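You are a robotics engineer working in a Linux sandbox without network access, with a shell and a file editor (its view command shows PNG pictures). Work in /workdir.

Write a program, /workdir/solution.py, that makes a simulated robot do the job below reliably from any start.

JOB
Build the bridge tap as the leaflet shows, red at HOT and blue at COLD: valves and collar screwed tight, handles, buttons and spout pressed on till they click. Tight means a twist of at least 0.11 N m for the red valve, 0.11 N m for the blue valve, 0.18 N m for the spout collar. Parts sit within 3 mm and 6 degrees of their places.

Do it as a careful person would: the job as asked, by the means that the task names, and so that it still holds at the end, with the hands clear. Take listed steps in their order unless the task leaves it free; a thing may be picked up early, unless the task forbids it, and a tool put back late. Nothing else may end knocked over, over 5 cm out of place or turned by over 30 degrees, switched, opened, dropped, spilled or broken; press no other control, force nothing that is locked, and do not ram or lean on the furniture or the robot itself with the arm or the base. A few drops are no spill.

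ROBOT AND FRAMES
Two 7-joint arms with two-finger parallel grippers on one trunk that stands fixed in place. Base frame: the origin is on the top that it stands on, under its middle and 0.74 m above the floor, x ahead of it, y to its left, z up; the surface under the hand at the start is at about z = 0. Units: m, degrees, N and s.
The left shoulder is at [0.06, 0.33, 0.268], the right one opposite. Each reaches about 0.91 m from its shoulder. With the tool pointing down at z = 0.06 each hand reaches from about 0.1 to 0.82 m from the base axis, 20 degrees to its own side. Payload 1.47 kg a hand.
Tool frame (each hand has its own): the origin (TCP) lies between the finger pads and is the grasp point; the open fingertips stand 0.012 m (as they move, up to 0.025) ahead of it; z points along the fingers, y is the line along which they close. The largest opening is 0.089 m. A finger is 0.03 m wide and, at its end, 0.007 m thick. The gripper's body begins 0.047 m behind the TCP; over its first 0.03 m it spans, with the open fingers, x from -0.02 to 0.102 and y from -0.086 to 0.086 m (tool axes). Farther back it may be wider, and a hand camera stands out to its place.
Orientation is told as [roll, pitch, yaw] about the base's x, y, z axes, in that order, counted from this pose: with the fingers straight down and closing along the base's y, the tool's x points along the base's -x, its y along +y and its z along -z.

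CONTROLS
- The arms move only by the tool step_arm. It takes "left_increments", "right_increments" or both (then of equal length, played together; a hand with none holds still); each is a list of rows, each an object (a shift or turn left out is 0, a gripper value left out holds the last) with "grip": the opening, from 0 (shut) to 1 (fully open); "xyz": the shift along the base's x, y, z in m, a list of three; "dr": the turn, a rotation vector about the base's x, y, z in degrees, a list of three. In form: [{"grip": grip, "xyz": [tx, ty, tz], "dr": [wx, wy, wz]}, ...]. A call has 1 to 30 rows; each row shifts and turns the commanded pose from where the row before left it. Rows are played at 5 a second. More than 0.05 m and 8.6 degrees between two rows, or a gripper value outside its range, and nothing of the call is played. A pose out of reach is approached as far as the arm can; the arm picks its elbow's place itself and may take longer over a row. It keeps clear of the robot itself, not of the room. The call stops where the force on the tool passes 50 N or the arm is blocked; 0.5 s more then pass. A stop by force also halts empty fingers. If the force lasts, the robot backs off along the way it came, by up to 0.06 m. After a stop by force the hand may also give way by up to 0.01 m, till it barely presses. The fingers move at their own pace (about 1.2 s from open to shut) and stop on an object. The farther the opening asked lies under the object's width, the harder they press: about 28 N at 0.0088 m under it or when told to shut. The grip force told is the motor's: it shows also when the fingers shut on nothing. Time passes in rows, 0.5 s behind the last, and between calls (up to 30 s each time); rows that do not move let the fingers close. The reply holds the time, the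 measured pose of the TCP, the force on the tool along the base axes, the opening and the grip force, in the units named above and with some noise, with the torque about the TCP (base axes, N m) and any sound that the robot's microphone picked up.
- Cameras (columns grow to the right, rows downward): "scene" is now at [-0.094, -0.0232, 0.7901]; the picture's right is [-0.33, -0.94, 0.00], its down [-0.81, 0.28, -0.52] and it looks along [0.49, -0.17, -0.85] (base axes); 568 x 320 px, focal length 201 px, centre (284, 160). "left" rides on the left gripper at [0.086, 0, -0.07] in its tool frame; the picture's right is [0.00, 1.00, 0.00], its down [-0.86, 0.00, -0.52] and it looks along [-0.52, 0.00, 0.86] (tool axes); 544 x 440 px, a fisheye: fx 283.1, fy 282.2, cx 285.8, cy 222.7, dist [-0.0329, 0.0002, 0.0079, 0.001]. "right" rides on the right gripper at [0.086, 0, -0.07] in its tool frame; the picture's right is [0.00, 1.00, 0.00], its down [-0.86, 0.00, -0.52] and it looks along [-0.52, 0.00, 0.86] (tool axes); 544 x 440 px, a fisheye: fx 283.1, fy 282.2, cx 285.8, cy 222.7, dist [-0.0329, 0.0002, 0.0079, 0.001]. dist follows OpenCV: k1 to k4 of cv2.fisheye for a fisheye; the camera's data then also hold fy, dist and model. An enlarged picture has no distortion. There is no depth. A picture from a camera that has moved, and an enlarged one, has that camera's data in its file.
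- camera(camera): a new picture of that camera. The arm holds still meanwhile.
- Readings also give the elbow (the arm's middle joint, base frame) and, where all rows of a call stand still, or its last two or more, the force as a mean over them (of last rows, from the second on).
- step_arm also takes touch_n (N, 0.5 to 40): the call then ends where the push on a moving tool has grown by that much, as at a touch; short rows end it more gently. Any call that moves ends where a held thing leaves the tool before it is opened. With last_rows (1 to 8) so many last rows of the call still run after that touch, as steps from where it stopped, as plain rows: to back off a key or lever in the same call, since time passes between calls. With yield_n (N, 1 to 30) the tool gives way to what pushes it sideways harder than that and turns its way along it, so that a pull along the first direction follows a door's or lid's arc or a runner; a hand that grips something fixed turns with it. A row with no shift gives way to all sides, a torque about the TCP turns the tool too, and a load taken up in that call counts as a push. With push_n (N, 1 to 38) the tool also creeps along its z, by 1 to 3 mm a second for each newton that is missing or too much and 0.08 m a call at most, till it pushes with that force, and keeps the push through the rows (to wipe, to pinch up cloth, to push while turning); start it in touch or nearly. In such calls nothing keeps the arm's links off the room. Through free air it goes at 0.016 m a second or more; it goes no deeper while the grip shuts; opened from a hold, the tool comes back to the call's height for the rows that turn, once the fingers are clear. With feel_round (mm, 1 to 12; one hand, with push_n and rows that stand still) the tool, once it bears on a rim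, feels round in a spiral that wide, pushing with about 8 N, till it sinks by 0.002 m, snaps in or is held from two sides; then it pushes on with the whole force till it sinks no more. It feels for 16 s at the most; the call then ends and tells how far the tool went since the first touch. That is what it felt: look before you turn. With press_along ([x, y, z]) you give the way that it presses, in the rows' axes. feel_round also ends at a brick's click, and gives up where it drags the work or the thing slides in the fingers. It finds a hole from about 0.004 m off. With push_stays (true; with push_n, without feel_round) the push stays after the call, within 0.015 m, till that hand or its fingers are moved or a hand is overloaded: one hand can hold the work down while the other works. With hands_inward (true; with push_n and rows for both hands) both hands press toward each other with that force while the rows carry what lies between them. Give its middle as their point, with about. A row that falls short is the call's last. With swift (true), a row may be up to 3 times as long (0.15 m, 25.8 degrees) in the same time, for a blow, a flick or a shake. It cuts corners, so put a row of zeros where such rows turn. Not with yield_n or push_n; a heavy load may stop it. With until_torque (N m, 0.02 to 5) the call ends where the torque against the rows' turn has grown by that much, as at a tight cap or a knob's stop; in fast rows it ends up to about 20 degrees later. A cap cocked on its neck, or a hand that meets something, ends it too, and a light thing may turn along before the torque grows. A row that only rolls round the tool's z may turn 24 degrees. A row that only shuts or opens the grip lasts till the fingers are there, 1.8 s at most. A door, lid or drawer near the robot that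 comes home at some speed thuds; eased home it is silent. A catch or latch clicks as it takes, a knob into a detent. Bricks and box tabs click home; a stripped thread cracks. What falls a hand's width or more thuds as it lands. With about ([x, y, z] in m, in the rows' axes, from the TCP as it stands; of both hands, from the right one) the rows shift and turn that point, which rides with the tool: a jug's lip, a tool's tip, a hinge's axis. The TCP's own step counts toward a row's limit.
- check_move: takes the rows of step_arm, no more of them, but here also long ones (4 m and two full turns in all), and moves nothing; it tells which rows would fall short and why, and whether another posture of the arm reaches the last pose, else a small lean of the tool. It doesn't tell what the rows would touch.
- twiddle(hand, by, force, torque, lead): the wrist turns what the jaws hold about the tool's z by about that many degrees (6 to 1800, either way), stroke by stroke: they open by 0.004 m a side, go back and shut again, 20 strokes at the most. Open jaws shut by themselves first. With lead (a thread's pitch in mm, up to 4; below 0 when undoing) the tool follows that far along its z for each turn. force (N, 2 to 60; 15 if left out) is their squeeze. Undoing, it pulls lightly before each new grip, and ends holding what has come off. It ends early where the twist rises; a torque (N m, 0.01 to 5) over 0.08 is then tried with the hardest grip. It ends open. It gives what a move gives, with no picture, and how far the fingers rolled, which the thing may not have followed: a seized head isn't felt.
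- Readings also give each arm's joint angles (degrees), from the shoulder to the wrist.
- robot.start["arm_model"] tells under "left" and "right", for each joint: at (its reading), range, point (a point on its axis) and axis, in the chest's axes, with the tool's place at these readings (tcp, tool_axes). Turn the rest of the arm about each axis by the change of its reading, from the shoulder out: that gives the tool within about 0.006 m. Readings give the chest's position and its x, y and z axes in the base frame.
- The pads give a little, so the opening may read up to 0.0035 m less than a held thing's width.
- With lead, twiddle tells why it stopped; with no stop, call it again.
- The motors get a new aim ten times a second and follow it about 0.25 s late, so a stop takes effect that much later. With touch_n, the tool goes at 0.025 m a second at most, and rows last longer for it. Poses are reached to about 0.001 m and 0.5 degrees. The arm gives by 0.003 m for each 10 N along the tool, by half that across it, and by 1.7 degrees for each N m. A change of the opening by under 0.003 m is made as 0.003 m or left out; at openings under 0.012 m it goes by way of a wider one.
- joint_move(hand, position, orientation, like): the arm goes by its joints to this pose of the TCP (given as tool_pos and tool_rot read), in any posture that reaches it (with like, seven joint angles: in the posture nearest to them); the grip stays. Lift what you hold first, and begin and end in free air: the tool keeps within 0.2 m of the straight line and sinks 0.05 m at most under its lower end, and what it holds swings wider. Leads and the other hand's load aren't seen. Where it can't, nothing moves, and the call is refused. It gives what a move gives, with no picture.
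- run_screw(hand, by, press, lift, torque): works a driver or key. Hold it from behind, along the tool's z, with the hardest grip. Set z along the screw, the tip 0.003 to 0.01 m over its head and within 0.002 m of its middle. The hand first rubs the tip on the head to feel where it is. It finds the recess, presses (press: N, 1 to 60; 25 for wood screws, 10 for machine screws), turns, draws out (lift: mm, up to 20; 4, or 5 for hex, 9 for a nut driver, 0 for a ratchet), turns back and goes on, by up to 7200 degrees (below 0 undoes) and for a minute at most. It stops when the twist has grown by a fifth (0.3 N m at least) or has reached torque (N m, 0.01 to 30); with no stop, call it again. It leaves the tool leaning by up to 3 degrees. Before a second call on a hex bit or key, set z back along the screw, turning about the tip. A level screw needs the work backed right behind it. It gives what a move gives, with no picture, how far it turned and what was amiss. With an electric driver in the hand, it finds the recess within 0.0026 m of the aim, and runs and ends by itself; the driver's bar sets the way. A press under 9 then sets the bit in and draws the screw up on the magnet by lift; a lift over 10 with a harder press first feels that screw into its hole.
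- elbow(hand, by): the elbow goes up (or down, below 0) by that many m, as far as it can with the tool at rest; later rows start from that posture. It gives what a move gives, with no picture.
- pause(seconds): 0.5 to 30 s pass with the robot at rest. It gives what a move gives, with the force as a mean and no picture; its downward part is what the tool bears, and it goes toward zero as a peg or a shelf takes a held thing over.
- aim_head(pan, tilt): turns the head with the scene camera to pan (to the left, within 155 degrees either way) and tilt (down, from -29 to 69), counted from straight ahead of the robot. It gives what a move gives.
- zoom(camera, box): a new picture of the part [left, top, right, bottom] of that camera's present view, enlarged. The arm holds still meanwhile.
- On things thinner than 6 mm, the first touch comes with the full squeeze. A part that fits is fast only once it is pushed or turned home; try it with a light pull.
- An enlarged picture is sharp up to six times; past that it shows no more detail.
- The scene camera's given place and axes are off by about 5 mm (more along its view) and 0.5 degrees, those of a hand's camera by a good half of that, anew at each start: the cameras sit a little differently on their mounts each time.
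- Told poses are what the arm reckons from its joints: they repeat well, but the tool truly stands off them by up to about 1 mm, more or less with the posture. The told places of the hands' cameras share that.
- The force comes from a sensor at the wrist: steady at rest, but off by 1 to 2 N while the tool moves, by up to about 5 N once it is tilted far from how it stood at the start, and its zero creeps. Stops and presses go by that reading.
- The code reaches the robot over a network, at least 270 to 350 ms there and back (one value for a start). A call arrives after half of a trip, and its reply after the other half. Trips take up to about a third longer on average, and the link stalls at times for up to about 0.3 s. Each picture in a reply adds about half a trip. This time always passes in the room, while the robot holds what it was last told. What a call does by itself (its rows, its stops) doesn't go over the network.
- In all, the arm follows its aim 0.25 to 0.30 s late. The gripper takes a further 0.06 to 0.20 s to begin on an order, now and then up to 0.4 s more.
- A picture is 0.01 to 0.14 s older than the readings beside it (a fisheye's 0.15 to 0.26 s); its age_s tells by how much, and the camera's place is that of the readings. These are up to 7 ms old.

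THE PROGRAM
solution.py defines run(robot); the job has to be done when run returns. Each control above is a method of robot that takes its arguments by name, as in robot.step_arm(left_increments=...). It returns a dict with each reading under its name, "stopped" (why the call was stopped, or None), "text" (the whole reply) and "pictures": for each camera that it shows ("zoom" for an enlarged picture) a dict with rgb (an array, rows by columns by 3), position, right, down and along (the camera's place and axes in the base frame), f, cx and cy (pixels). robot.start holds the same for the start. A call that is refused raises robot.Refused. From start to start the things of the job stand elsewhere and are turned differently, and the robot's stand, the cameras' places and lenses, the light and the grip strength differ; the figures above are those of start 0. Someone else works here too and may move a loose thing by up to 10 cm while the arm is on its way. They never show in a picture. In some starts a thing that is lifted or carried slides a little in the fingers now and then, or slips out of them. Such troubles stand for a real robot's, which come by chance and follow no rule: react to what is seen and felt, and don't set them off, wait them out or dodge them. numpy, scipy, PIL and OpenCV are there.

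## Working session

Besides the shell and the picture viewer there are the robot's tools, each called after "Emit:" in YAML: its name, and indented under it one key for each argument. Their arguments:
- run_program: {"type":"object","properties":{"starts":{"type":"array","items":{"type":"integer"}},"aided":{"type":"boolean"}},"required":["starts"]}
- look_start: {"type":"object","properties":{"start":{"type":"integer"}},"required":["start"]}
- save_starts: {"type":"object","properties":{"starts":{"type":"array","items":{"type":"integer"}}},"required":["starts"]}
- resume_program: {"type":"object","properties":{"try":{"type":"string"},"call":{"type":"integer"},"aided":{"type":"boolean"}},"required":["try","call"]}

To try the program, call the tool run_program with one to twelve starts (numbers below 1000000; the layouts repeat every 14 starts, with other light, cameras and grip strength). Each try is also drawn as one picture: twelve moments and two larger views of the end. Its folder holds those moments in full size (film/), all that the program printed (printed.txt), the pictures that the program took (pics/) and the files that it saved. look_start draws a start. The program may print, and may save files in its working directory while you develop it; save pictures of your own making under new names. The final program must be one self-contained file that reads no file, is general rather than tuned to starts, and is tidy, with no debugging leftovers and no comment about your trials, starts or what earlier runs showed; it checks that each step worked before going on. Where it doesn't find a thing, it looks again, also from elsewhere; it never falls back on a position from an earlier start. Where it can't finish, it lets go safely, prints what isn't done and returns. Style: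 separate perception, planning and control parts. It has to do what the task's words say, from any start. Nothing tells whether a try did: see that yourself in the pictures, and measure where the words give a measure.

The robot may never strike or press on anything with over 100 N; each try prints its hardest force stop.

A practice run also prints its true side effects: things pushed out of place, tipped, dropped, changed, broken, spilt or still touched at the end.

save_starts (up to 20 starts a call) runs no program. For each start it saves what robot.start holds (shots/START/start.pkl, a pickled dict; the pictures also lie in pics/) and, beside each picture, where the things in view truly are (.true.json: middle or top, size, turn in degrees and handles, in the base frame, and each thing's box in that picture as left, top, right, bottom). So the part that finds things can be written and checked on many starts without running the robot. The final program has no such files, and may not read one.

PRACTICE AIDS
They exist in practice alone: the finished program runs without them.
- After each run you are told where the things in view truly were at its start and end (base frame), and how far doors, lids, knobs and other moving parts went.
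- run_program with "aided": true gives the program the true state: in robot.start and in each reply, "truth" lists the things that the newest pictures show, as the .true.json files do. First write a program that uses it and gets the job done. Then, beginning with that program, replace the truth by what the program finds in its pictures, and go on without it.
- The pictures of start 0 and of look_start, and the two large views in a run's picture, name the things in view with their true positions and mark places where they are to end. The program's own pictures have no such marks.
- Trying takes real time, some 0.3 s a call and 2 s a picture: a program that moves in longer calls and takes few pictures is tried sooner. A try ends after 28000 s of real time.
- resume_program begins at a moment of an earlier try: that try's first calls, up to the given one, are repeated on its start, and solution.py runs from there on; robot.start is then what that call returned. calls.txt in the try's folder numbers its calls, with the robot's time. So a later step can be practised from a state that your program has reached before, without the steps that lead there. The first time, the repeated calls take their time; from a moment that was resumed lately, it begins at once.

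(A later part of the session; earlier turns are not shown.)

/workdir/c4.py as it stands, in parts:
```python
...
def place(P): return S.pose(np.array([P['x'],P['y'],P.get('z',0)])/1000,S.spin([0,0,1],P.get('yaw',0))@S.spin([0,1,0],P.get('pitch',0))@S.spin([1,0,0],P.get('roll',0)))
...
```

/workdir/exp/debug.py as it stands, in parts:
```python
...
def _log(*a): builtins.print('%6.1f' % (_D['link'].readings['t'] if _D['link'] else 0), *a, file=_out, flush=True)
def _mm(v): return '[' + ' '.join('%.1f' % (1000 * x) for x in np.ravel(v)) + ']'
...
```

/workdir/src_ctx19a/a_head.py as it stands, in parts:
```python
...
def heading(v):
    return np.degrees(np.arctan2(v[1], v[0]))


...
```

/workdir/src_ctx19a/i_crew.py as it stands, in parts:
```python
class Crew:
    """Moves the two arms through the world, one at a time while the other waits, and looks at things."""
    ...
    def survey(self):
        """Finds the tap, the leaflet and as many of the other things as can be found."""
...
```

Emit:
run_program:
  starts: [159,160,161,162,163,164,165,166,167,168]

```text
start 159: the program ran to its end; ended at 1760 s after 957 calls; force stops 0; side effects: none; picture: runs/087_start159/film.png
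truly, at the start (base frame, m): valve shroud middle [0.006, -0.539, 0.016], turned -163.0 degrees; valve shroud middle [0.056, -0.176, 0.016], turned 7.0 degrees; nylon bush middle [0.389, -0.366, 0.013], turned 46.0 degrees; red valve middle [0.212, 0.037, 0.041], turned -95.0 degrees; cross handle middle [0.095, 0.207, 0.011], turned 19.0 degrees; red index button middle [0.28, 0.078, 0.008], turned -87.0 degrees; blue valve middle [0.127, 0.092, 0.012], turned 116.0 degrees; cross handle middle [0.457, 0.145, 0.011], turned 69.0 degrees; blue index button middle [0.406, 0.072, 0.008], turned -68.0 degrees; spout collar middle [0.292, -0.344, 0.013], turned -136.0 degrees; swan neck spout middle [0.262, -0.579, 0.092], turned -21.0 degrees; leaflet middle [0.548, -0.243, 0.133], turned -93.0 degrees; spout block middle [0.27, -0.558, 0.02], turned -21.0 degrees; valve block middle [0.214, 0.065, 0.01], turned -95.0 degrees
truly, at the end (base frame, m): valve shroud middle [0.23, -0.239, 0.131], turned -65.0 degrees; valve shroud middle [0.23, -0.059, 0.131], turned 27.0 degrees; nylon bush middle [0.23, -0.15, 0.127], turned 105.0 degrees; red valve middle [0.23, -0.06, 0.128], turned -101.0 degrees; cross handle middle [0.23, -0.24, 0.161], turned -1.0 degrees; red index button middle [0.23, -0.06, 0.175], turned -103.0 degrees; blue valve middle [0.23, -0.24, 0.128], turned -37.0 degrees; cross handle middle [0.23, -0.06, 0.161], turned 90.0 degrees; blue index button middle [0.23, -0.24, 0.175], turned 144.0 degrees; spout collar middle [0.23, -0.15, 0.133], turned -127.0 degrees; swan neck spout middle [0.181, -0.152, 0.199], turned -87.0 degrees; spout block middle [0.269, -0.558, 0.02], turned -20.0 degrees
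Setback with the cross handle at COLD: the cross handle slipped out of the fingers.
Setback with the blue index button at COLD: the blue index button cannot be set down as it is held.
Setback with the blue index button at COLD: the blue index button cannot be set down as it is held.
The tap is built.

start 160: the program ran to its end; ended at 1560 s after 858 calls; force stops 0; side effects: none; picture: runs/087_start160/film.png
truly, at the start (base frame, m): valve shroud middle [0.207, -0.257, 0.016], turned -38.0 degrees; valve shroud middle [0.351, -0.069, 0.016], turned 45.0 degrees; nylon bush middle [0.253, -0.468, 0.013], turned 16.0 degrees; red valve middle [0.08, 0.135, 0.012], turned 32.0 degrees; cross handle middle [0.209, 0.378, 0.011], turned 112.0 degrees; red index button middle [0.322, 0.192, 0.008], turned 164.0 degrees; blue valve middle [0.053, 0.221, 0.012], turned -68.0 degrees; cross handle middle [0.35, 0.389, 0.011], turned 128.0 degrees; blue index button middle [0.353, 0.233, 0.008], turned -3.0 degrees; spout collar middle [0.323, -0.227, 0.013], turned 165.0 degrees; swan neck spout middle [0.384, -0.395, 0.092], turned 37.0 degrees; leaflet middle [0.502, 0.052, 0.133], turned -87.0 degrees; spout block middle [0.371, -0.377, 0.02], turned 37.0 degrees
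truly, at the end (base frame, m): valve shroud middle [0.23, 0.04, 0.131], turned 102.0 degrees; valve shroud middle [0.23, -0.139, 0.131], turned 24.0 degrees; nylon bush middle [0.23, -0.05, 0.127], turned 35.0 degrees; red valve middle [0.23, 0.04, 0.128], turned -44.0 degrees; cross handle middle [0.23, -0.14, 0.161], turned -90.0 degrees; red index button middle [0.23, 0.04, 0.175], turned 142.0 degrees; blue valve middle [0.23, -0.14, 0.128], turned -119.0 degrees; cross handle middle [0.23, 0.04, 0.161], turned 90.0 degrees; blue index button middle [0.23, -0.14, 0.175], turned -143.0 degrees; spout collar middle [0.23, -0.05, 0.132], turned -172.0 degrees; swan neck spout middle [0.181, -0.05, 0.199], turned -90.0 degrees
Setback with the red valve at HOT: the red valve did not come between the fingers as it should.
The tap is built.

start 161: the program ran to its end; ended at 1466 s after 822 calls; force stops 0; side effects: none; picture: runs/087_start161/film.png
truly, at the start (base frame, m): valve shroud middle [0.128, -0.615, 0.016], turned 63.0 degrees; valve shroud middle [0.086, -0.458, 0.016], turned 165.0 degrees; nylon bush middle [0.381, -0.43, 0.013], turned -54.0 degrees; red valve middle [0.128, -0.072, 0.012], turned -173.0 degrees; cross handle middle [0.171, 0.145, 0.011], turned 37.0 degrees; red index button middle [0.275, -0.01, 0.008], turned 16.0 degrees; blue valve middle [0.146, -0.001, 0.012], turned -18.0 degrees; cross handle middle [0.278, 0.1, 0.011], turned -9.0 degrees; blue index button middle [0.313, -0.022, 0.008], turned 179.0 degrees; spout collar middle [0.292, -0.445, 0.013], turned -168.0 degrees; swan neck spout middle [0.371, -0.635, 0.092], turned -3.0 degrees; leaflet middle [0.487, -0.167, 0.133], turned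 -84.0 degrees; valve block middle [0.2, 0.0, 0.01], turned -90.0 degrees; spout block middle [0.372, -0.613, 0.02], turned -3.0 degrees
truly, at the end (base frame, m): valve shroud middle [0.229, -0.16, 0.131], turned 163.0 degrees; valve shroud middle [0.23, -0.341, 0.131], turned 170.0 degrees; nylon bush middle [0.23, -0.25, 0.127], turned 158.0 degrees; red valve middle [0.23, -0.16, 0.128], turned -39.0 degrees; cross handle middle [0.23, -0.16, 0.161], turned 0.0 degrees; red index button middle [0.23, -0.16, 0.175], turned -3.0 degrees; blue valve middle [0.23, -0.34, 0.128], turned -60.0 degrees; cross handle middle [0.23, -0.34, 0.161], turned 90.0 degrees; blue index button middle [0.23, -0.34, 0.175], turned 46.0 degrees; spout collar middle [0.23, -0.25, 0.133], turned -103.0 degrees; swan neck spout middle [0.181, -0.25, 0.199], turned -89.0 degrees; leaflet middle [0.506, -0.164, 0.133], turned -87.0 degrees
The tap is built.

start 162: the program ran to its end; ended at 1240 s after 727 calls; force stops 0; side effects: none; picture: runs/087_start162/film.png
truly, at the start (base frame, m): valve shroud middle [0.469, -0.286, 0.016], turned 77.0 degrees; valve shroud middle [0.563, -0.299, 0.016], turned -111.0 degrees; nylon bush middle [0.367, -0.61, 0.013], turned 139.0 degrees; red valve middle [0.186, -0.214, 0.012], turned 123.0 degrees; cross handle middle [0.013, -0.197, 0.011], turned -112.0 degrees; red index button middle [0.308, -0.02, 0.008], turned 40.0 degrees; blue valve middle [0.087, -0.152, 0.041], turned -36.0 degrees; cross handle middle [0.137, 0.053, 0.011], turned 90.0 degrees; blue index button middle [0.116, -0.069, 0.008], turned 69.0 degrees; spout collar middle [0.444, -0.483, 0.013], turned -122.0 degrees; swan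 neck spout middle [0.732, -0.44, 0.092], turned 83.0 degrees; leaflet middle [0.549, -0.021, 0.133], turned -59.0 degrees; valve block middle [0.11, -0.168, 0.01], turned -36.0 degrees
truly, at the end (base frame, m): valve shroud middle [0.276, -0.234, 0.131], turned 22.0 degrees; valve shroud middle [0.404, -0.361, 0.131], turned -87.0 degrees; nylon bush middle [0.34, -0.297, 0.127], turned -157.0 degrees; red valve middle [0.276, -0.233, 0.128], turned -33.0 degrees; cross handle middle [0.276, -0.233, 0.161], turned 135.0 degrees; red index button middle [0.276, -0.233, 0.175], turned 22.0 degrees; blue valve middle [0.403, -0.361, 0.128], turned -24.0 degrees; cross handle middle [0.403, -0.361, 0.161], turned 45.0 degrees; blue index button middle [0.403, -0.361, 0.175], turned -26.0 degrees; spout collar middle [0.339, -0.297, 0.133], turned -24.0 degrees; swan neck spout middle [0.305, -0.332, 0.199], turned -44.0 degrees
The tap is built.

start 163: the program ran to its end; ended at 1662 s after 988 calls; force stops 0; side effects: none; picture: runs/087_start163/film.png
truly, at the start (base frame, m): valve shroud middle [0.421, -0.497, 0.016], turned 8.0 degrees; valve shroud middle [0.09, -0.718, 0.016], turned 24.0 degrees; nylon bush middle [0.117, -0.629, 0.013], turned 83.0 degrees; red valve middle [0.161, -0.067, 0.014], turned -154.0 degrees; cross handle middle [0.221, 0.141, 0.011], turned -136.0 degrees; red index button middle [0.32, -0.152, 0.008], turned -61.0 degrees; blue valve middle [0.218, 0.003, 0.012], turned 15.0 degrees; cross handle middle [0.371, 0.08, 0.011], turned 64.0 degrees; blue index button middle [0.313, -0.004, 0.008], turned -74.0 degrees; spout collar middle [0.183, -0.48, 0.013], turned 55.0 degrees; swan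 neck spout middle [0.359, -0.621, 0.092], turned -34.0 degrees; spout block middle [0.371, -0.603, 0.02], turned -34.0 degrees; leaflet middle [0.57, -0.217, 0.133], turned -109.0 degrees; valve block middle [0.18, -0.017, 0.01], turned -66.0 degrees
truly, at the end (base frame, m): valve shroud middle [0.23, -0.16, 0.131], turned -52.0 degrees; valve shroud middle [0.231, -0.34, 0.131], turned 90.0 degrees; nylon bush middle [0.23, -0.25, 0.127], turned -155.0 degrees; red valve middle [0.23, -0.16, 0.128], turned -116.0 degrees; cross handle middle [0.23, -0.16, 0.161], turned 90.0 degrees; red index button middle [0.23, -0.16, 0.175], turned -71.0 degrees; blue valve middle [0.23, -0.34, 0.128], turned -61.0 degrees; cross handle middle [0.23, -0.34, 0.161], turned -90.0 degrees; blue index button middle [0.23, -0.34, 0.175], turned 114.0 degrees; spout collar middle [0.23, -0.25, 0.133], turned 69.0 degrees; swan neck spout middle [0.181, -0.25, 0.199], turned -90.0 degrees; leaflet middle [0.57, -0.217, 0.133], turned -109.0 degrees
Setback with the nylon bush: the nylon bush did not go in.
The tap is built.

start 164: the program ran to its end; ended at 1413 s after 787 calls; force stops 0; side effects: none; picture: runs/087_start164/film.png
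truly, at the start (base frame, m): valve shroud middle [0.161, -0.06, 0.016], turned 126.0 degrees; valve shroud middle [0.346, -0.181, 0.016], turned -164.0 degrees; nylon bush middle [0.155, -0.212, 0.013], turned -19.0 degrees; red valve middle [0.141, 0.142, 0.012], turned -26.0 degrees; cross handle middle [0.29, 0.396, 0.011], turned 110.0 degrees; red index button middle [0.141, 0.004, 0.008], turned 96.0 degrees; blue valve middle [0.275, 0.291, 0.012], turned 28.0 degrees; cross handle middle [0.407, 0.347, 0.011], turned 66.0 degrees; blue index button middle [0.354, 0.252, 0.008], turned -123.0 degrees; spout collar middle [0.199, -0.324, 0.013], turned -38.0 degrees; swan neck spout middle [0.356, -0.465, 0.092], turned 14.0 degrees; valve block middle [0.259, 0.223, 0.01], turned -67.0 degrees; leaflet middle [0.556, -0.026, 0.133], turned -101.0 degrees
truly, at the end (base frame, m): valve shroud middle [0.231, -0.139, 0.131], turned 112.0 degrees; valve shroud middle [0.23, 0.039, 0.131], turned 176.0 degrees; nylon bush middle [0.231, -0.05, 0.127], turned -33.0 degrees; red valve middle [0.23, 0.04, 0.128], turned -124.0 degrees; cross handle middle [0.23, 0.04, 0.161], turned 90.0 degrees; red index button middle [0.23, 0.04, 0.175], turned 115.0 degrees; blue valve middle [0.23, -0.14, 0.128], turned -51.0 degrees; cross handle middle [0.23, -0.14, 0.161], turned 0.0 degrees; blue index button middle [0.23, -0.14, 0.175], turned 178.0 degrees; spout collar middle [0.23, -0.05, 0.133], turned -93.0 degrees; swan neck spout middle [0.181, -0.049, 0.199], turned -91.0 degrees; spout block middle [0.35, -0.444, 0.02], turned 14.0 degrees
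Setback with the blue valve at COLD: the blue valve slipped out of the fingers.
Setback with the blue valve at COLD: the blue valve did not come between the fingers as it should.
The tap is built.

start 165: the program ran to its end; ended at 1897 s after 1047 calls; force stops 0; side effects: none; picture: runs/087_start165/film.png
truly, at the start (base frame, m): valve shroud middle [0.308, -0.295, 0.016], turned -93.0 degrees; valve shroud middle [0.09, -0.664, 0.016], turned 180.0 degrees; nylon bush middle [0.181, -0.491, 0.013], turned 1.0 degrees; red valve middle [0.105, -0.072, 0.012], turned -35.0 degrees; cross handle middle [0.172, 0.173, 0.011], turned 58.0 degrees; red index button middle [0.305, -0.091, 0.008], turned 160.0 degrees; blue valve middle [0.118, -0.014, 0.012], turned -149.0 degrees; cross handle middle [0.376, 0.07, 0.011], turned -27.0 degrees; blue index button middle [0.241, -0.095, 0.008], turned 171.0 degrees; spout collar middle [0.297, -0.407, 0.013], turned 65.0 degrees; swan neck spout middle [0.259, -0.687, 0.092], turned 6.0 degrees; leaflet middle [0.466, -0.224, 0.133], turned -84.0 degrees; valve block middle [0.2, 0.0, 0.01], turned -90.0 degrees; spout block middle [0.256, -0.665, 0.02], turned 6.0 degrees
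truly, at the end (base frame, m): valve shroud middle [0.23, -0.339, 0.131], turned 94.0 degrees; valve shroud middle [0.231, -0.16, 0.131], turned -35.0 degrees; nylon bush middle [0.23, -0.25, 0.127], turned -60.0 degrees; cross handle middle [0.23, -0.34, 0.161], turned -180.0 degrees; red index button middle [0.23, -0.16, 0.175], turned 140.0 degrees; blue valve middle [0.23, -0.34, 0.128], turned -41.0 degrees; cross handle middle [0.23, -0.16, 0.161], turned -90.0 degrees; blue index button middle [0.23, -0.34, 0.175], turned 150.0 degrees; spout collar middle [0.23, -0.25, 0.132], turned 123.0 degrees; swan neck spout middle [0.181, -0.25, 0.199], turned -90.0 degrees; leaflet middle [0.466, -0.224, 0.133], turned -84.0 degrees
Setback with the valve shroud at COLD: the valve shroud cannot be set down as it is held.
Setback with the valve shroud at COLD: the valve shroud slipped out of the fingers.
Setback with the cross handle at COLD: the cross handle slipped out of the fingers.
The tap is built.

start 166: the program ran to its end; ended at 1650 s after 938 calls; force stops 0; side effects: none; picture: runs/087_start166/film.png
truly, at the start (base frame, m): valve shroud middle [0.116, -0.194, 0.016], turned 114.0 degrees; valve shroud middle [0.069, -0.529, 0.016], turned -103.0 degrees; nylon bush middle [0.122, -0.593, 0.013], turned -84.0 degrees; red valve middle [0.237, -0.079, 0.012], turned -109.0 degrees; cross handle middle [0.153, 0.192, 0.011], turned -176.0 degrees; red index button middle [0.313, -0.226, 0.008], turned -17.0 degrees; blue valve middle [0.144, 0.047, 0.012], turned 167.0 degrees; cross handle middle [0.356, 0.119, 0.011], turned -104.0 degrees; blue index button middle [0.279, 0.005, 0.008], turned -102.0 degrees; spout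 collar middle [0.377, -0.463, 0.013], turned -82.0 degrees; swan neck spout middle [0.388, -0.631, 0.092], turned 23.0 degrees; leaflet middle [0.559, -0.264, 0.133], turned -91.0 degrees; spout block middle [0.38, -0.61, 0.02], turned 23.0 degrees; valve block middle [0.2, 0.0, 0.01], turned -90.0 degrees
truly, at the end (base frame, m): valve shroud middle [0.23, -0.34, 0.131], turned 54.0 degrees; valve shroud middle [0.231, -0.16, 0.131], turned 37.0 degrees; red valve middle [0.23, -0.16, 0.128], turned 81.0 degrees; cross handle middle [0.23, -0.16, 0.161], turned -90.0 degrees; red index button middle [0.23, -0.16, 0.175], turned -95.0 degrees; blue valve middle [0.23, -0.34, 0.128], turned -60.0 degrees; cross handle middle [0.23, -0.34, 0.161], turned 0.0 degrees; blue index button middle [0.23, -0.34, 0.175], turned 66.0 degrees; spout collar middle [0.23, -0.25, 0.133], turned -17.0 degrees; swan neck spout middle [0.181, -0.25, 0.199], turned -90.0 degrees; leaflet middle [0.561, -0.264, 0.133], turned -92.0 degrees
Setback with the red valve at HOT: the red valve slipped out of the fingers.
Setback with the cross handle at HOT: the cross handle slipped out of the fingers.
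The tap is built.

start 167: the program ran to its end; ended at 1439 s after 779 calls; force stops 0; side effects: none; picture: runs/087_start167/film.png
truly, at the start (base frame, m): valve shroud middle [0.323, -0.323, 0.016], turned -83.0 degrees; valve shroud middle [0.384, -0.358, 0.016], turned -6.0 degrees; nylon bush middle [0.065, -0.527, 0.013], turned -58.0 degrees; red valve middle [0.115, -0.012, 0.012], turned 59.0 degrees; cross handle middle [0.265, 0.201, 0.011], turned 29.0 degrees; red index button middle [0.331, -0.141, 0.008], turned 74.0 degrees; blue valve middle [0.128, 0.059, 0.012], turned 26.0 degrees; cross handle middle [0.343, 0.025, 0.011], turned -178.0 degrees; blue index button middle [0.381, -0.056, 0.008], turned 143.0 degrees; spout collar middle [0.322, -0.399, 0.013], turned -106.0 degrees; swan neck spout middle [0.326, -0.609, 0.092], turned 14.0 degrees; leaflet middle [0.581, -0.257, 0.133], turned -91.0 degrees; spout block middle [0.32, -0.587, 0.02], turned 14.0 degrees; valve block middle [0.184, 0.01, 0.01], turned -85.0 degrees
truly, at the end (base frame, m): valve shroud middle [0.229, -0.34, 0.131], turned -104.0 degrees; valve shroud middle [0.231, -0.16, 0.131], turned -146.0 degrees; red valve middle [0.23, -0.16, 0.128], turned -40.0 degrees; cross handle middle [0.23, -0.16, 0.161], turned 0.0 degrees; red index button middle [0.23, -0.16, 0.175], turned 57.0 degrees; blue valve middle [0.23, -0.34, 0.128], turned -59.0 degrees; cross handle middle [0.23, -0.34, 0.161], turned 0.0 degrees; blue index button middle [0.23, -0.34, 0.175], turned 2.0 degrees; spout collar middle [0.23, -0.25, 0.133], turned -143.0 degrees; swan neck spout middle [0.181, -0.25, 0.199], turned -90.0 degrees; leaflet middle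 [0.581, -0.257, 0.133], turned -91.0 degrees
The tap is built.

start 168: the program ran to its end; ended at 4031 s after 1944 calls; force stops 0; side effects: none; picture: runs/087_start168/film.png
truly, at the start (base frame, m): valve shroud middle [0.413, -0.673, 0.016], turned -138.0 degrees; valve shroud middle [0.315, -0.503, 0.016], turned 49.0 degrees; nylon bush middle [0.271, -0.341, 0.013], turned -16.0 degrees; red valve middle [0.173, -0.208, 0.012], turned -105.0 degrees; cross handle middle [0.067, -0.176, 0.011], turned -37.0 degrees; red index button middle [0.294, -0.117, 0.008], turned -53.0 degrees; blue valve middle [0.138, -0.073, 0.012], turned -141.0 degrees; cross handle middle [0.125, 0.043, 0.011], turned -45.0 degrees; blue index button middle [0.303, -0.062, 0.008], turned 56.0 degrees; spout collar middle [0.413, -0.165, 0.013], turned -97.0 degrees; swan neck spout middle [0.719, -0.425, 0.092], turned 45.0 degrees; leaflet middle [0.534, -0.062, 0.133], turned -47.0 degrees; valve block middle [0.141, -0.141, 0.01], turned -45.0 degrees
truly, at the end (base frame, m): valve shroud middle [0.403, -0.36, 0.131], turned -74.0 degrees; valve shroud middle [0.275, -0.233, 0.131], turned 112.0 degrees; nylon bush middle [0.339, -0.297, 0.127], turned 8.0 degrees; red valve middle [0.276, -0.233, 0.128], turned -78.0 degrees; cross handle middle [0.403, -0.361, 0.161], turned -45.0 degrees; red index button middle [0.276, -0.233, 0.175], turned -65.0 degrees; blue valve middle [0.403, -0.361, 0.128], turned -4.0 degrees; cross handle middle [0.276, -0.233, 0.161], turned -135.0 degrees; blue index button middle [0.403, -0.361, 0.175], turned 0.0 degrees; spout collar middle [0.339, -0.297, 0.133], turned -108.0 degrees; swan neck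 spout middle [0.719, -0.425, 0.092], turned 45.0 degrees
Setback with the red valve at HOT: the left hand met something.
Setback with the blue valve at COLD: the right hand met something.
Setback with the blue valve at COLD: the right arm was stopped: stopped in row 1 (right hand): the arm was blocked; the commanded pose is now the measured one.
Setback with the swan neck spout: the swan neck spout was not found.
Setback with the swan neck spout: the swan neck spout was not found.
Setback with the swan neck spout: the swan neck spout was not found.
Setback with the swan neck spout: the swan neck spout was not found.
Setback with the swan neck spout: the swan neck spout was not found.
Setback with the swan neck spout: the swan neck spout was not found.
Setback with the swan neck spout: the swan neck spout was not found.
Setback with the swan neck spout: the swan neck spout was not found.
Setback with the swan neck spout: the swan neck spout was not found.
Stopped because the swan neck spout was not found. Not done: swan neck spout.
```

```bash
cd /workdir; cat t84.py; ls runs/087_start168/pics | head -40; ls runs/087_start168/pics | wc -l; cat src/d_zworld.py | sed -n 55,260p
```

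```text
import sys,glob,os
from mont import mont
import cv2
def pics(r):
    L=[l.split() for l in open(f'runs/{r}/calls.txt')]
    z=[int(l[0]) for l in L if l[3]=='zoom']
    P=sorted(glob.glob(f'runs/{r}/pics/*_zoom.png'),key=lambda p:int(os.path.basename(p).split('_')[0]))
    return dict(zip(z,P))
ims=[]
for spec in sys.argv[1:]:
    r,c,b,a=spec.split(':')
    d=pics(r);ks=sorted(d);i=ks.index(int(c))
    for k in ks[i-int(b):i+int(a)+1]:
        im=cv2.resize(cv2.imread(d[k]),(380,380),interpolation=cv2.INTER_AREA)
        cv2.putText(im,f'{r[4:]} call {k}',(3,14),0,0.5,(0,255,255),1)
        ims.append(im)
mont(ims,'m.png',4,1.0)
000_left.json
000_left.png
000_right.json
000_right.png
000_scene.json
000_scene.png
011_zoom.json
011_zoom.png
015_zoom.json
015_zoom.png
018_zoom.json
018_zoom.png
019_zoom.json
019_zoom.png
021_zoom.json
021_zoom.png
022_zoom.json
022_zoom.png
023_zoom.json
023_zoom.png
036_zoom.json
036_zoom.png
040_zoom.json
040_zoom.png
044_zoom.json
044_zoom.png
045_zoom.json
045_zoom.png
046_zoom.json
046_zoom.png
047_zoom.json
047_zoom.png
048_zoom.json
048_zoom.png
052_zoom.json
052_zoom.png
057_zoom.json
057_zoom.png
058_zoom.json
058_zoom.png
1070
    unsure a part that may be on its seat, and fallen the kinds that may not be standing as they were set out.
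    """

    def __init__(self, feet):
        self.feet, self.votes, self.table = feet, 0, None
        self.tap, self.leaflet, self.hot = None, None, 0
        self.loose, self.mounted, self.unsure, self.fallen = [], {}, [], set()

    @property
    def built(self):
        return [self.tap, *self.mounted.values()] if self.tap else []

    @property
    def fixed(self):
        return self.built + ([self.leaflet] if self.leaflet else [])

    @property
    def things(self):
        return self.fixed + self.loose

    def blocks(self, without=None):
        likely = self.unsure + [thing for thing in self.loose if thing.trust > 0.3 or thing.kind is SPOUT]
        return self.table.blocks() + blocks_of(thing for thing in self.fixed + likely if thing is not without)

    def needed(self, kind):
        """How many things of a kind are not on the tap yet."""
        return kind.count - sum(seat.kind is kind for seat in self.mounted)

    def known(self, kind):
        """The loose things of a kind, the most trusted first."""
        return sorted((thing for thing in self.loose if thing.kind is kind), key=lambda thing: -thing.trust)

    def missing(self):
        return [kind for kind in BLOCKS + PARTS if len(self.known(kind)) < self.needed(kind)]

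    def upset(self, thing):
        """Whether a thing may be resting in a way that one view cannot tell from another, or has left in doubt."""
        return thing.kind in self.fallen and (bool(thing.kind.falls) or thing.trust < 1)

    def forget(self, thing):
        self.loose = [other for other in self.loose if other is not thing]

    def underfoot(self, points):
        """Where something small would come to lie below these points: on the table or on the tap's base."""
        return points * (1, 1, 0) + UP * floor_under(points, BUSH, False, self.built)[:, None]

    def seat_pose(self, seat, height):
        """The pose of a part on its seat, turned as on the leaflet, with its foot at a height."""
        return self.tap.place @ pose((0, seat.side * self.hot * PILLAR_SPACING, height), spin(UP, 180))

    def learn_ground(self, view):
        """Tells a view the tone of the table; false if it shows too little of it."""
        cells = self.table.cells(np.clip(view.eye[2] / 30, 0.005, 0.02))
        cells = cells[view.sees(view.project(cells))]
        cells = cells[::1 + len(cells) // 1000]
        cells = cells[unhidden(view, cells, [thing.screen for thing in self.things])]
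        if len(cells) >= 15:
            view.ground = view.commonest_tone(view.project(cells))
        return view.ground is not None

    def learn_table(self, view):
        """Takes in what a wide view shows of how far the table goes."""
        self.votes = self.votes + table_votes(view)
        self.table = find_table(self.votes, self.feet)

    def find_fixtures(self, views):
        """Looks for the tap and the leaflet in several views at once."""
        evidences, found = [Evidence(view, self.table) for view in views], []

        def merit(thing):
            ratings = [rate(evidence, thing) for evidence in evidences]
            return sum(rating.merit for rating in ratings if rating.seen > 0.3 and rating.edges > 0.35)

        for kind, slacks in ((TAP, (0.012,)), (LEAFLET, (0.04, 0.012))):
            guesses = sightings(evidences, kind, kind.rests, self.table, [])[:4]
            things = [refined(views, sharpened(evidences, guess), found, slacks) for _, guess in guesses]
            best = max(things, key=merit, default=None)
            if best is None or merit(best) <= 0:
                return
            found.append(best)
            for evidence in evidences:
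                evidence.add(best)
        self.tap, self.leaflet = found
        self.read_labels(views)

    def read_labels(self, views):
        self.tap.place, self.hot = labelled(views, self.tap)

    def evidence_of(self, view):
        """What a view shows besides the fixed things. A valve that has fallen may be propped against the leaflet."""
        evidence = Evidence(view, self.table, [self.leaflet])
        for kind in self.fallen:
            if kind.bed is VALVE_BLOCK and self.needed(kind):
                evidence.reveal(kind)
        for thing in self.built:
            evidence.add(thing)
        return evidence

    def update(self, view):
        """Takes in what a view shows of the loose things; gives those that it bears out."""
        if not self.learn_ground(view):
            return []
        evidence, kept, guesses = self.evidence_of(view), [], []
        for thing in self.loose:
            seen = share_seen(view, thing, self.things)
            if seen > 0.75:
                guesses.append(thing)
            elif seen < 0.3 or not 0 < rate(evidence, thing).colour < 0.3:
                kept.append(thing)
        for thing in kept:
            if thing.trust > 1 or thing.kind in BLOCKS:
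                evidence.add(thing)
        won = []
        for kinds in (BLOCKS, PARTS):
            found = [(np.inf, thing) for thing in guesses if thing.kind in kinds]
            for kind in (kind for kind in kinds if self.needed(kind)):
                rests = kind.rests + ((kind.falls or kind.leans) if kind in self.fallen else ())
                found += sightings([evidence], kind, rests, self.table, evidence.things)
            won += winners(evidence, found)
        for kind in (kind for kind in PARTS if kind in self.fallen):
            if sum(thing.kind is kind for thing in evidence.things) < kind.count:
                won += strays(evidence, kind, self.table)
        won = [new for new in won if not any(old.trust > new.trust and overlap(old, new) for old in kept)]
        faint = [old for old in guesses if old.trust > 0.6 and rate(evidence, old).news > 0.25]
        kept += [Thing(old.kind, old.place, old.trust - 0.6) for old in faint]
        self.loose = won + [old for old in kept if not any(overlap(old, new) for new in won)]
        return won

    def reconsider(self, views, thing):
        """Puts in the place of a thing that may have fallen what close views make of it; gives that, or None.

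        It takes views from several sides to tell how the thing rests: a single one only tells where.
        """
        self.loose = [other for other in self.loose if other.kind is not thing.kind or not overlap(other, thing)]
        evidences, new = [Evidence(view, self.table, self.things) for view in views if self.learn_ground(view)], None
        if len(views) > 1 and evidences:
            new = examined(evidences, thing)
        elif evidences:
            new = snapped(evidences[0], thing)
            new = Thing(new.kind, new.place, thing.trust) if rate(evidences[0], new).fair else None
        self.loose += [new] if new else []
        return new

    def align(self, view, seat, screens=()):
        """Moves the tap, and what is on it, to where a close view of a seat shows it.

        Gives by how much higher it seems in this view, and the share of its edges that agree.
        """
        frame, screens = self.seat_pose(seat, seat.mouth), [thing.screen for thing in self.things] + list(screens)
        traces = [Trace(view, *thing.screen, screens, frame, 400 if thing is self.tap else 150) for thing in self.built]
        traces = [trace for trace in traces if len(trace)]
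        count, fits = sum(map(len, traces)), []
        if count < 25:
            return 0.0, 0.0
        for height in (-2, 0, 2):
            steps = np.array(list(itertools.product(range(-5, 6), range(-5, 6), [height], [0], [0], [0]))) * MM
            T = best_supported(traces, nudged(frame, steps), 0.0006, 10 * np.linalg.norm(steps, axis=1) * count)
            for reaches in ((0.002, 0.0012, 0.0008), (0.0008, 0.0005), (0.0005, 0.0004)):
                T, share = fit(traces, *freed(T, np.diag((0.004, 0.004, 0.0015)), np.diag((0.2, 0.2, 0.07))), reaches)
            sharp = sum(trace.support(T, 0.0002).sum() for trace in traces) / count
            fits.append((sharp - 10 * np.linalg.norm((T - frame)[:3, 3]), share, T))
        _, share, T = max(fits, key=lambda found: found[0])
        if share <= 0.4:
            return 0.0, share
        pivot, step = pose(frame[:3, 3]), difference(T, frame)
        motion = nudged(pivot, step * (1, 1, 0, 0, 0, 1)) @ inverse(pivot)
        for thing in self.built:
            thing.place = motion @ thing.place
        return step[2], share

    def on_seat(self, view, seat, rise):
        """The part as a close view shows it on its seat, upright or askew; None if it is not seen there."""
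        leans = [np.radians(lean) * level(way) for lean in (9, 18, 27) for way in range(0, 360, 30)]
        thing, support = self.best_on_seat(view, seat, rise, [np.zeros(3)])
        bare = self.bareness(view, seat, rise)
        if max(support, bare) < 0.5:
            askew, better = self.best_on_seat(view, seat, rise, leans)
            if better > max(support + 0.1, 0.42):
                thing, support = askew, better
        return thing if support > np.clip(bare, 0.3, 0.55) else None

    def bareness(self, view, seat, rise):
        """How well a view bears out the edges of the tap that a part on its seat would hide."""
        screens = [(thing.kind.shape, raised(thing.place, rise)) for thing in self.built]
        place, support = self.seat_pose(seat, seat.rest + rise), []
        for screen in screens:
            trace = Trace(view, *screen, screens, place, most=2000)
            trace.keep(seat.kind.shape.hides(trace.points, apply(inverse(place), view.eye)))
            support += list(trace.support(place, 0.0006)) if len(trace) else []
        return np.mean(support) if len(support) >= 10 else 0.0

    def best_on_seat(self, view, seat, rise, leans):
        """The pose on a seat, near one of these leans, that a view bears out best, and how well it does."""
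        shape, period, screens = seat.kind.shape, seat.kind.period, [thing.screen for thing in self.built]
        mouth, best = self.seat_pose(seat, seat.mouth + rise), (0.0, self.seat_pose(seat, seat.rest))
        turns = range(0, period, 15) if period < 360 else range(-45, 46, 15)
        slides = np.arange(-3, 4) * MM
        twists = np.radians(np.arange(-6, 7, 6 if period < 360 else 2) if period else [0])
        depths = np.arange(seat.mouth - seat.home, -0.004, -0.006)
        sways = np.radians(np.linspace(-2, 2, 5) if seat.kind is SPOUT and len(leans) == 1 else [0])
        steps = np.array(list(itertools.product([0], [0], slides, sways, sways, twists)))
        for lean, turn, depth in itertools.product(leans, turns or [0], depths):
            T = nudged(mouth, np.r_[0, 0, 0, lean]) @ pose(-UP * depth, spin(UP, turn))
            trace = Trace(view, shape, T, screens, most=150)
            if len(trace) >= 10:
                poses = T @ nudged(np.eye(4), steps)
```

View /workdir/runs/087_start168/film.png

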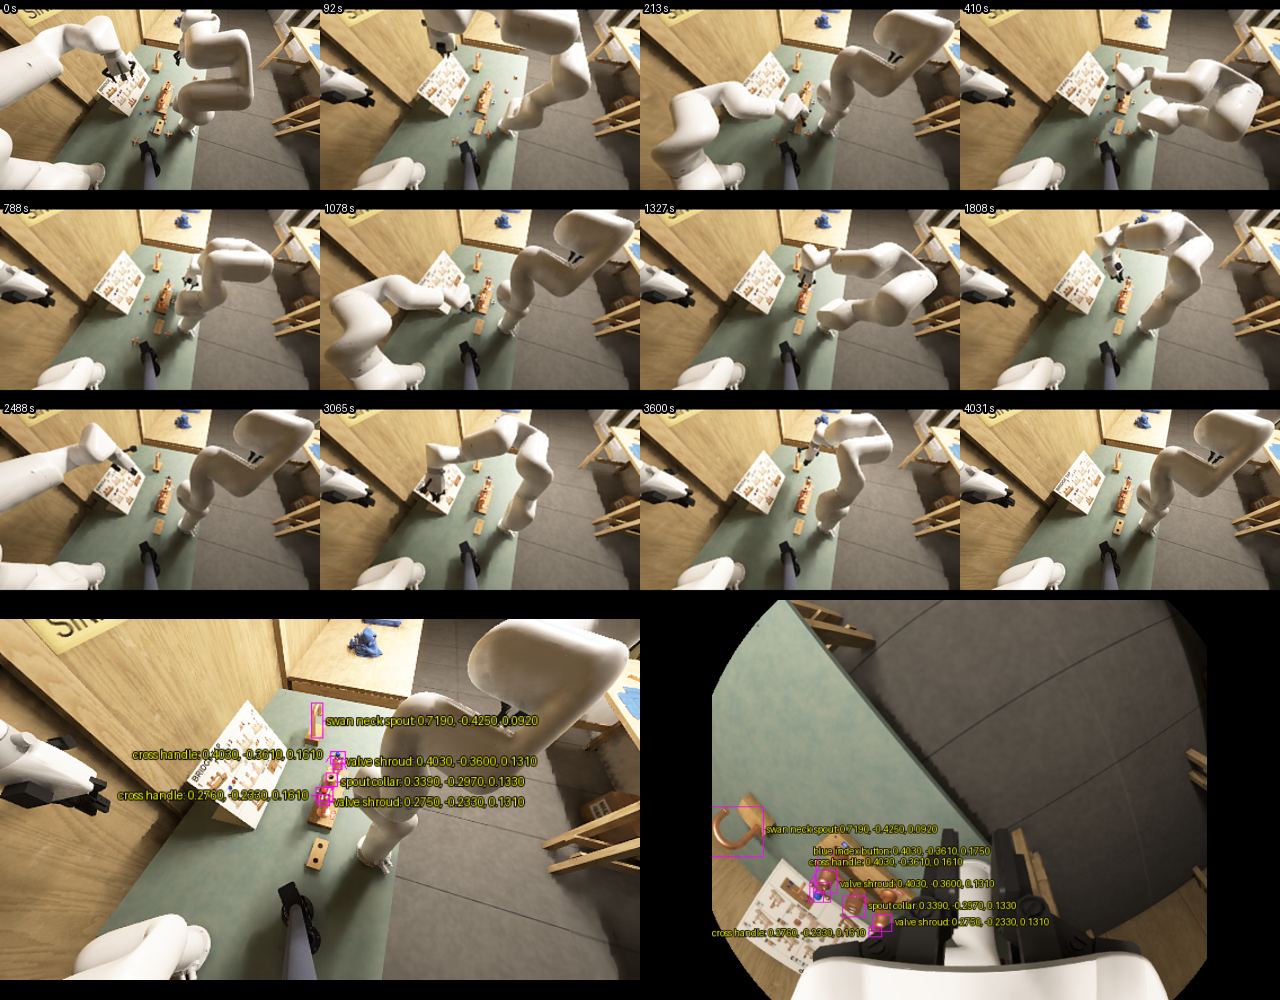

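```bash
cd /workdir && cat > exp/surv.py <<'E'


def _run(robot):
    crew = Crew(robot); w = crew.world; _log('table', _mm(w.table.place[:2, 3]), heading(w.table.place[:3, 0]), w.table.half); crew.survey()
    _log('table', _mm(w.table.place[:2, 3]), heading(w.table.place[:3, 0]), w.table.half)
    _log([(t.kind.name, _mm(t.middle), round(t.trust, 2)) for t in w.loose])
E
./mk.sh exp/debug.py exp/surv.py; cat src/d_table.py; sed -n 1,108p src/d_zfind.py; cat runs/087_start168/pics/021_zoom.json
```

```text
PLANE_AXIS = np.arange(-1.5, 1.5, 0.01)
PLANE = np.stack(np.meshgrid(PLANE_AXIS, PLANE_AXIS, [0.0], indexing="ij"), -1)[:, :, 0]


def longest_gain(values):
    """The first and last index of the run of values with the greatest sum."""
    sums = np.r_[0, np.cumsum(values)]
    last = int((sums - np.minimum.accumulate(sums)).argmax())
    return int(sums[:last + 1].argmin()), max(last - 1, 0)


def tone_at_mast(view):
    """The commonest tone around the robot's mast, which stands on the table."""
    near = view.project(PLANE[np.hypot(PLANE[..., 0] - 0.15, PLANE[..., 1]) < 0.3])
    return view.commonest_tone(near[view.sees(near)])


def table_votes(view):
    """For each point of the plane of the table top: above 0 if a view shows the table there, below 0 if it does not."""
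    alike = np.linalg.norm((view.tones - view.ground) * np.float32((0.1, 1, 1)), axis=2) < 0.085
    hidden, pixels = np.uint8(view.blind), view.project(PLANE)
    for screen in view.screens:
        hidden = silhouette(view, *screen, hidden)
    return view.sample(np.float32(np.where(alike, 1, -0.35) * (hidden == 0)), pixels) * view.shows(pixels)


def find_table(votes, feet):
    """The table top: the rectangle with the most votes, stretched to where the robot's feet stand."""

    def best_at(yaw):
        index = np.float32((PLANE @ spin(UP, yaw).T - PLANE_AXIS[0]) / 0.01)
        cells = cv2.remap(np.clip(votes, -0.35, 1), index[..., 1], index[..., 0], cv2.INTER_LINEAR) - 0.02
        y0, y1 = 120, 180
        for _ in range(3):
            x0, x1 = longest_gain(cells[:, y0:y1 + 1].sum(1))
            y0, y1 = longest_gain(cells[x0:x1 + 1].sum(0))
        return cells[x0:x1 + 1, y0:y1 + 1].sum(), yaw, PLANE_AXIS[[x0, y0]], PLANE_AXIS[[x1, y1]]

    yaw = max((best_at(yaw) for yaw in range(-45, 45, 3)), key=lambda found: found[0])[1]
    _, yaw, low, high = max((best_at(yaw + d / 2) for d in range(-5, 6)), key=lambda found: found[0])
    if (high - low).min() < 0.3:
        raise Trouble("the table was not found")
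    feet = (feet @ spin(UP, yaw))[:, :2]
    low, high = np.minimum(low, feet.min(0) - 0.1), np.maximum(high, feet.max(0) + 0.1)
    centre, (depth, width) = spin(UP, yaw) @ np.r_[(low + high) / 2, 0], high - low + 0.01
    if depth > width:
        yaw, depth, width = yaw + 90, width, depth
    return Table(pose(centre, spin(UP, yaw if level(yaw) @ centre > 0 else yaw + 180)), depth, width)


def grown(mask, pixels):
    return cv2.dilate(mask, np.ones((2 * int(pixels + 0.5) + 1,) * 2, np.uint8)) > 0


class Evidence:
    """What a view shows of each colour that neither the table nor the things known so far account for."""

    def __init__(self, view, table, things=()):
        self.view, self.things, self.explained = view, [], view.likeness[..., 0].copy()
        top = Shape([Prism(rectangle(*np.outer(table.half - 0.015, (-1, 1)).ravel() / MM), -1, 0)], 1)
        self.open = ~view.blind & (silhouette(view, top, table.place) > 0)
        self.open[[0, -1]] = self.open[:, [0, -1]] = False
        for shape, place in view.screens:
            self.open &= ~grown(silhouette(view, shape, place), 0.001 * view.scale(place[:3, 3]))
        self.gains = view.likeness - self.explained[..., None]
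        self.gains[~self.open] = 0
        for thing in things:
            self.add(thing)

    def add(self, thing):
        """Accounts for a thing. Others may stand before its wooden parts, or be hidden behind it."""
        view, shape = self.view, thing.kind.shape
        for colour in shape.colours:
            mask = silhouette(view, shape, thing.place, colour=colour)
            at = np.nonzero(grown(mask, (0.0015 + 0.015 * shape.radius) * view.scale(thing.middle)) & self.open)
            likeness = view.likeness[at]
            own = np.sqrt(likeness[:, COLOURS.index(colour)]) if colour == "wood" else 1
            self.explained[at] = np.maximum(self.explained[at], own)
            self.gains[at] = np.maximum(likeness - self.explained[at][:, None], 0)
        self.things.append(thing)

    def reveal(self, kind):
        """Takes the main colour of a kind to be unexplained again, as such a thing may be before those known so far."""
        likeness = self.view.likeness[..., kind.shape.main_colour]
        self.gains[..., kind.shape.main_colour] = (likeness - self.view.likeness[..., 0]) * self.open

    def gain(self, points, colours, shifts=np.zeros(3)):
        """How much better these colours would explain the picture at these points, moved by each of the shifts."""
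        view = self.view
        lens = view.camera[:3, :3] @ np.array([[view.f, 0, 0], [0, view.f, 0], [*(view.centre + 0.5), 1]])
        a, b = np.float32((points - view.eye) @ lens), np.float32(shifts @ lens)[..., None, :]
        depth = np.maximum(a[..., 2] + b[..., 2], 0.005)
        column, row = (np.clip((a[..., k] + b[..., k]) / depth, 0, view.size[k] - 1).astype(np.int32) for k in (0, 1))
        return np.float32(self.gains.ravel()[(row * view.size[0] + column) * len(COLOURS) + colours])

    def near(self, points, kind):
        """Which points appear close to unexplained pixels of a kind's main colour."""
        view, colour = self.view, kind.shape.main_colour
        step = 1 + int(0.0015 * view.f / view.eye[2])
        blur = 1 + int(kind.shape.radius * view.f / view.eye[2] / step)
        news = cv2.blur(np.maximum(np.float32(self.gains[::step, ::step, colour]), 0), (blur, blur))
        pixels = view.project(points)
        return view.shows(pixels) & (view.read(news, np.minimum(pixels / step, np.array(news.shape[::-1]) - 1)) > 0.08)


def floor_under(points, kind, upright, things):
    """The height at which a thing of a kind would rest at each of these points."""
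    floor = np.zeros(len(points))
    for thing in things:
        top = thing.kind.shape.pieces[0]
        if top.colour == "wood" and kind.holds:
            over = top.holds(apply(inverse(thing.place), points * (1, 1, 0) + UP * top.high / 2), 0)
            floor[over] = thing.kind.hole[2] if upright and kind.bed is thing.kind else top.high
    return floor


def settled(shape, T, floor):
    """A pose moved up or down till the shape rests at a height."""
    return raised(T, floor - (shape.cloud @ T[2, :3]).min() - T[2, 3])


def shown(view, shape, T, stride):
    """The surface samples of a shape that face a view, their colours, and the areas that they present to it."""
    points, normals, colours, area = shape.skin
    points, eye = points[::stride], apply(inverse(T), view.eye)
    nearness = np.linalg.norm(eye - shape.middle) / np.linalg.norm(eye - points, axis=1)
    areas = (unit(eye - points) * normals[::stride]).sum(1) * nearness ** 2 * area * stride
    index = np.flatnonzero(areas > 0)
    index = index[~shape.hides(points[index], eye)]
    return points[index], colours[::stride][index], areas[index]


def spacing_of(kind):
    """How closely the table is searched for a kind of thing."""
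    return float(np.clip(kind.shape.radius / 12, 0.004, 0.02))


def sharpened(evidences, thing):
    """A thing slid and turned a little, to where it explains most."""
    shape, T = thing.kind.shape, thing.place
    pivot, swings = pose(shape.middle), (0, -1, 1, -2, 2) if abs(T[2, 2]) < 0.7 or thing.kind.period else (0,)
    steps = np.array(list(itertools.product(range(-2, 3), range(-2, 3), [0], [0], [0], swings)), float)
    steps[:, 5] *= 1.5 / shape.radius
    for size in (0.7, 0.35, 0.18):
        poses, gains = nudged(T @ pivot, steps * size * spacing_of(thing.kind)) @ inverse(pivot), 0
        for evidence in evidences:
            points, colours, areas = shown(evidence.view, shape, T, 1)
            gains = gains + evidence.gain(apply(poses, points), colours) @ areas
        T = poses[gains.argmax()]
    return Thing(thing.kind, T)


def holes_for(kind, things):
    """The places where a thing of a kind can stand in one of these things."""
    holes = [apply(thing.place @ turned(UP, turn), thing.kind.hole)
             for thing in things if thing.kind is kind.bed for turn in (0, 180)]
    return np.reshape(holes, (-1, 3))

{"position": [0.4085, -0.0368, 0.4997], "right": [-0.704, 0.7102, -0.0029], "down": [0.7102, 0.704, 0.0018], "along": [0.0034, -0.0008, -1.0], "f": 488.5, "cx": 538.8, "cy": 7.6, "age_s": 0.211}
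```

Emit:
run_program:
  starts: [168]

```text
start 168: the program ran to its end; ended at 131 s after 74 calls; force stops 0; side effects: none; picture: runs/088_start168/film.png
truly, at the start (base frame, m): valve shroud middle [0.413, -0.673, 0.016], turned -138.0 degrees; valve shroud middle [0.315, -0.503, 0.016], turned 49.0 degrees; nylon bush middle [0.271, -0.341, 0.013], turned -16.0 degrees; red valve middle [0.173, -0.208, 0.012], turned -105.0 degrees; cross handle middle [0.067, -0.176, 0.011], turned -37.0 degrees; red index button middle [0.294, -0.117, 0.008], turned -53.0 degrees; blue valve middle [0.138, -0.073, 0.012], turned -141.0 degrees; cross handle middle [0.125, 0.043, 0.011], turned -45.0 degrees; blue index button middle [0.303, -0.062, 0.008], turned 56.0 degrees; spout collar middle [0.413, -0.165, 0.013], turned -97.0 degrees; swan neck spout middle [0.719, -0.425, 0.092], turned 45.0 degrees; leaflet middle [0.534, -0.062, 0.133], turned -47.0 degrees; valve block middle [0.141, -0.141, 0.01], turned -45.0 degrees
truly, at the end (base frame, m): valve shroud middle [0.413, -0.673, 0.016], turned -138.0 degrees; valve shroud middle [0.315, -0.503, 0.016], turned 49.0 degrees; nylon bush middle [0.271, -0.341, 0.013], turned -16.0 degrees; red valve middle [0.173, -0.208, 0.012], turned -105.0 degrees; cross handle middle [0.067, -0.176, 0.011], turned -37.0 degrees; red index button middle [0.294, -0.117, 0.008], turned -53.0 degrees; blue valve middle [0.138, -0.073, 0.012], turned -141.0 degrees; cross handle middle [0.125, 0.043, 0.011], turned -45.0 degrees; blue index button middle [0.303, -0.062, 0.008], turned 56.0 degrees; spout collar middle [0.413, -0.165, 0.013], turned -97.0 degrees; swan neck spout middle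 [0.719, -0.425, 0.092], turned 45.0 degrees; spout block middle [0.703, -0.41, 0.02], turned 45.0 degrees; leaflet middle [0.534, -0.062, 0.133], turned -47.0 degrees
```

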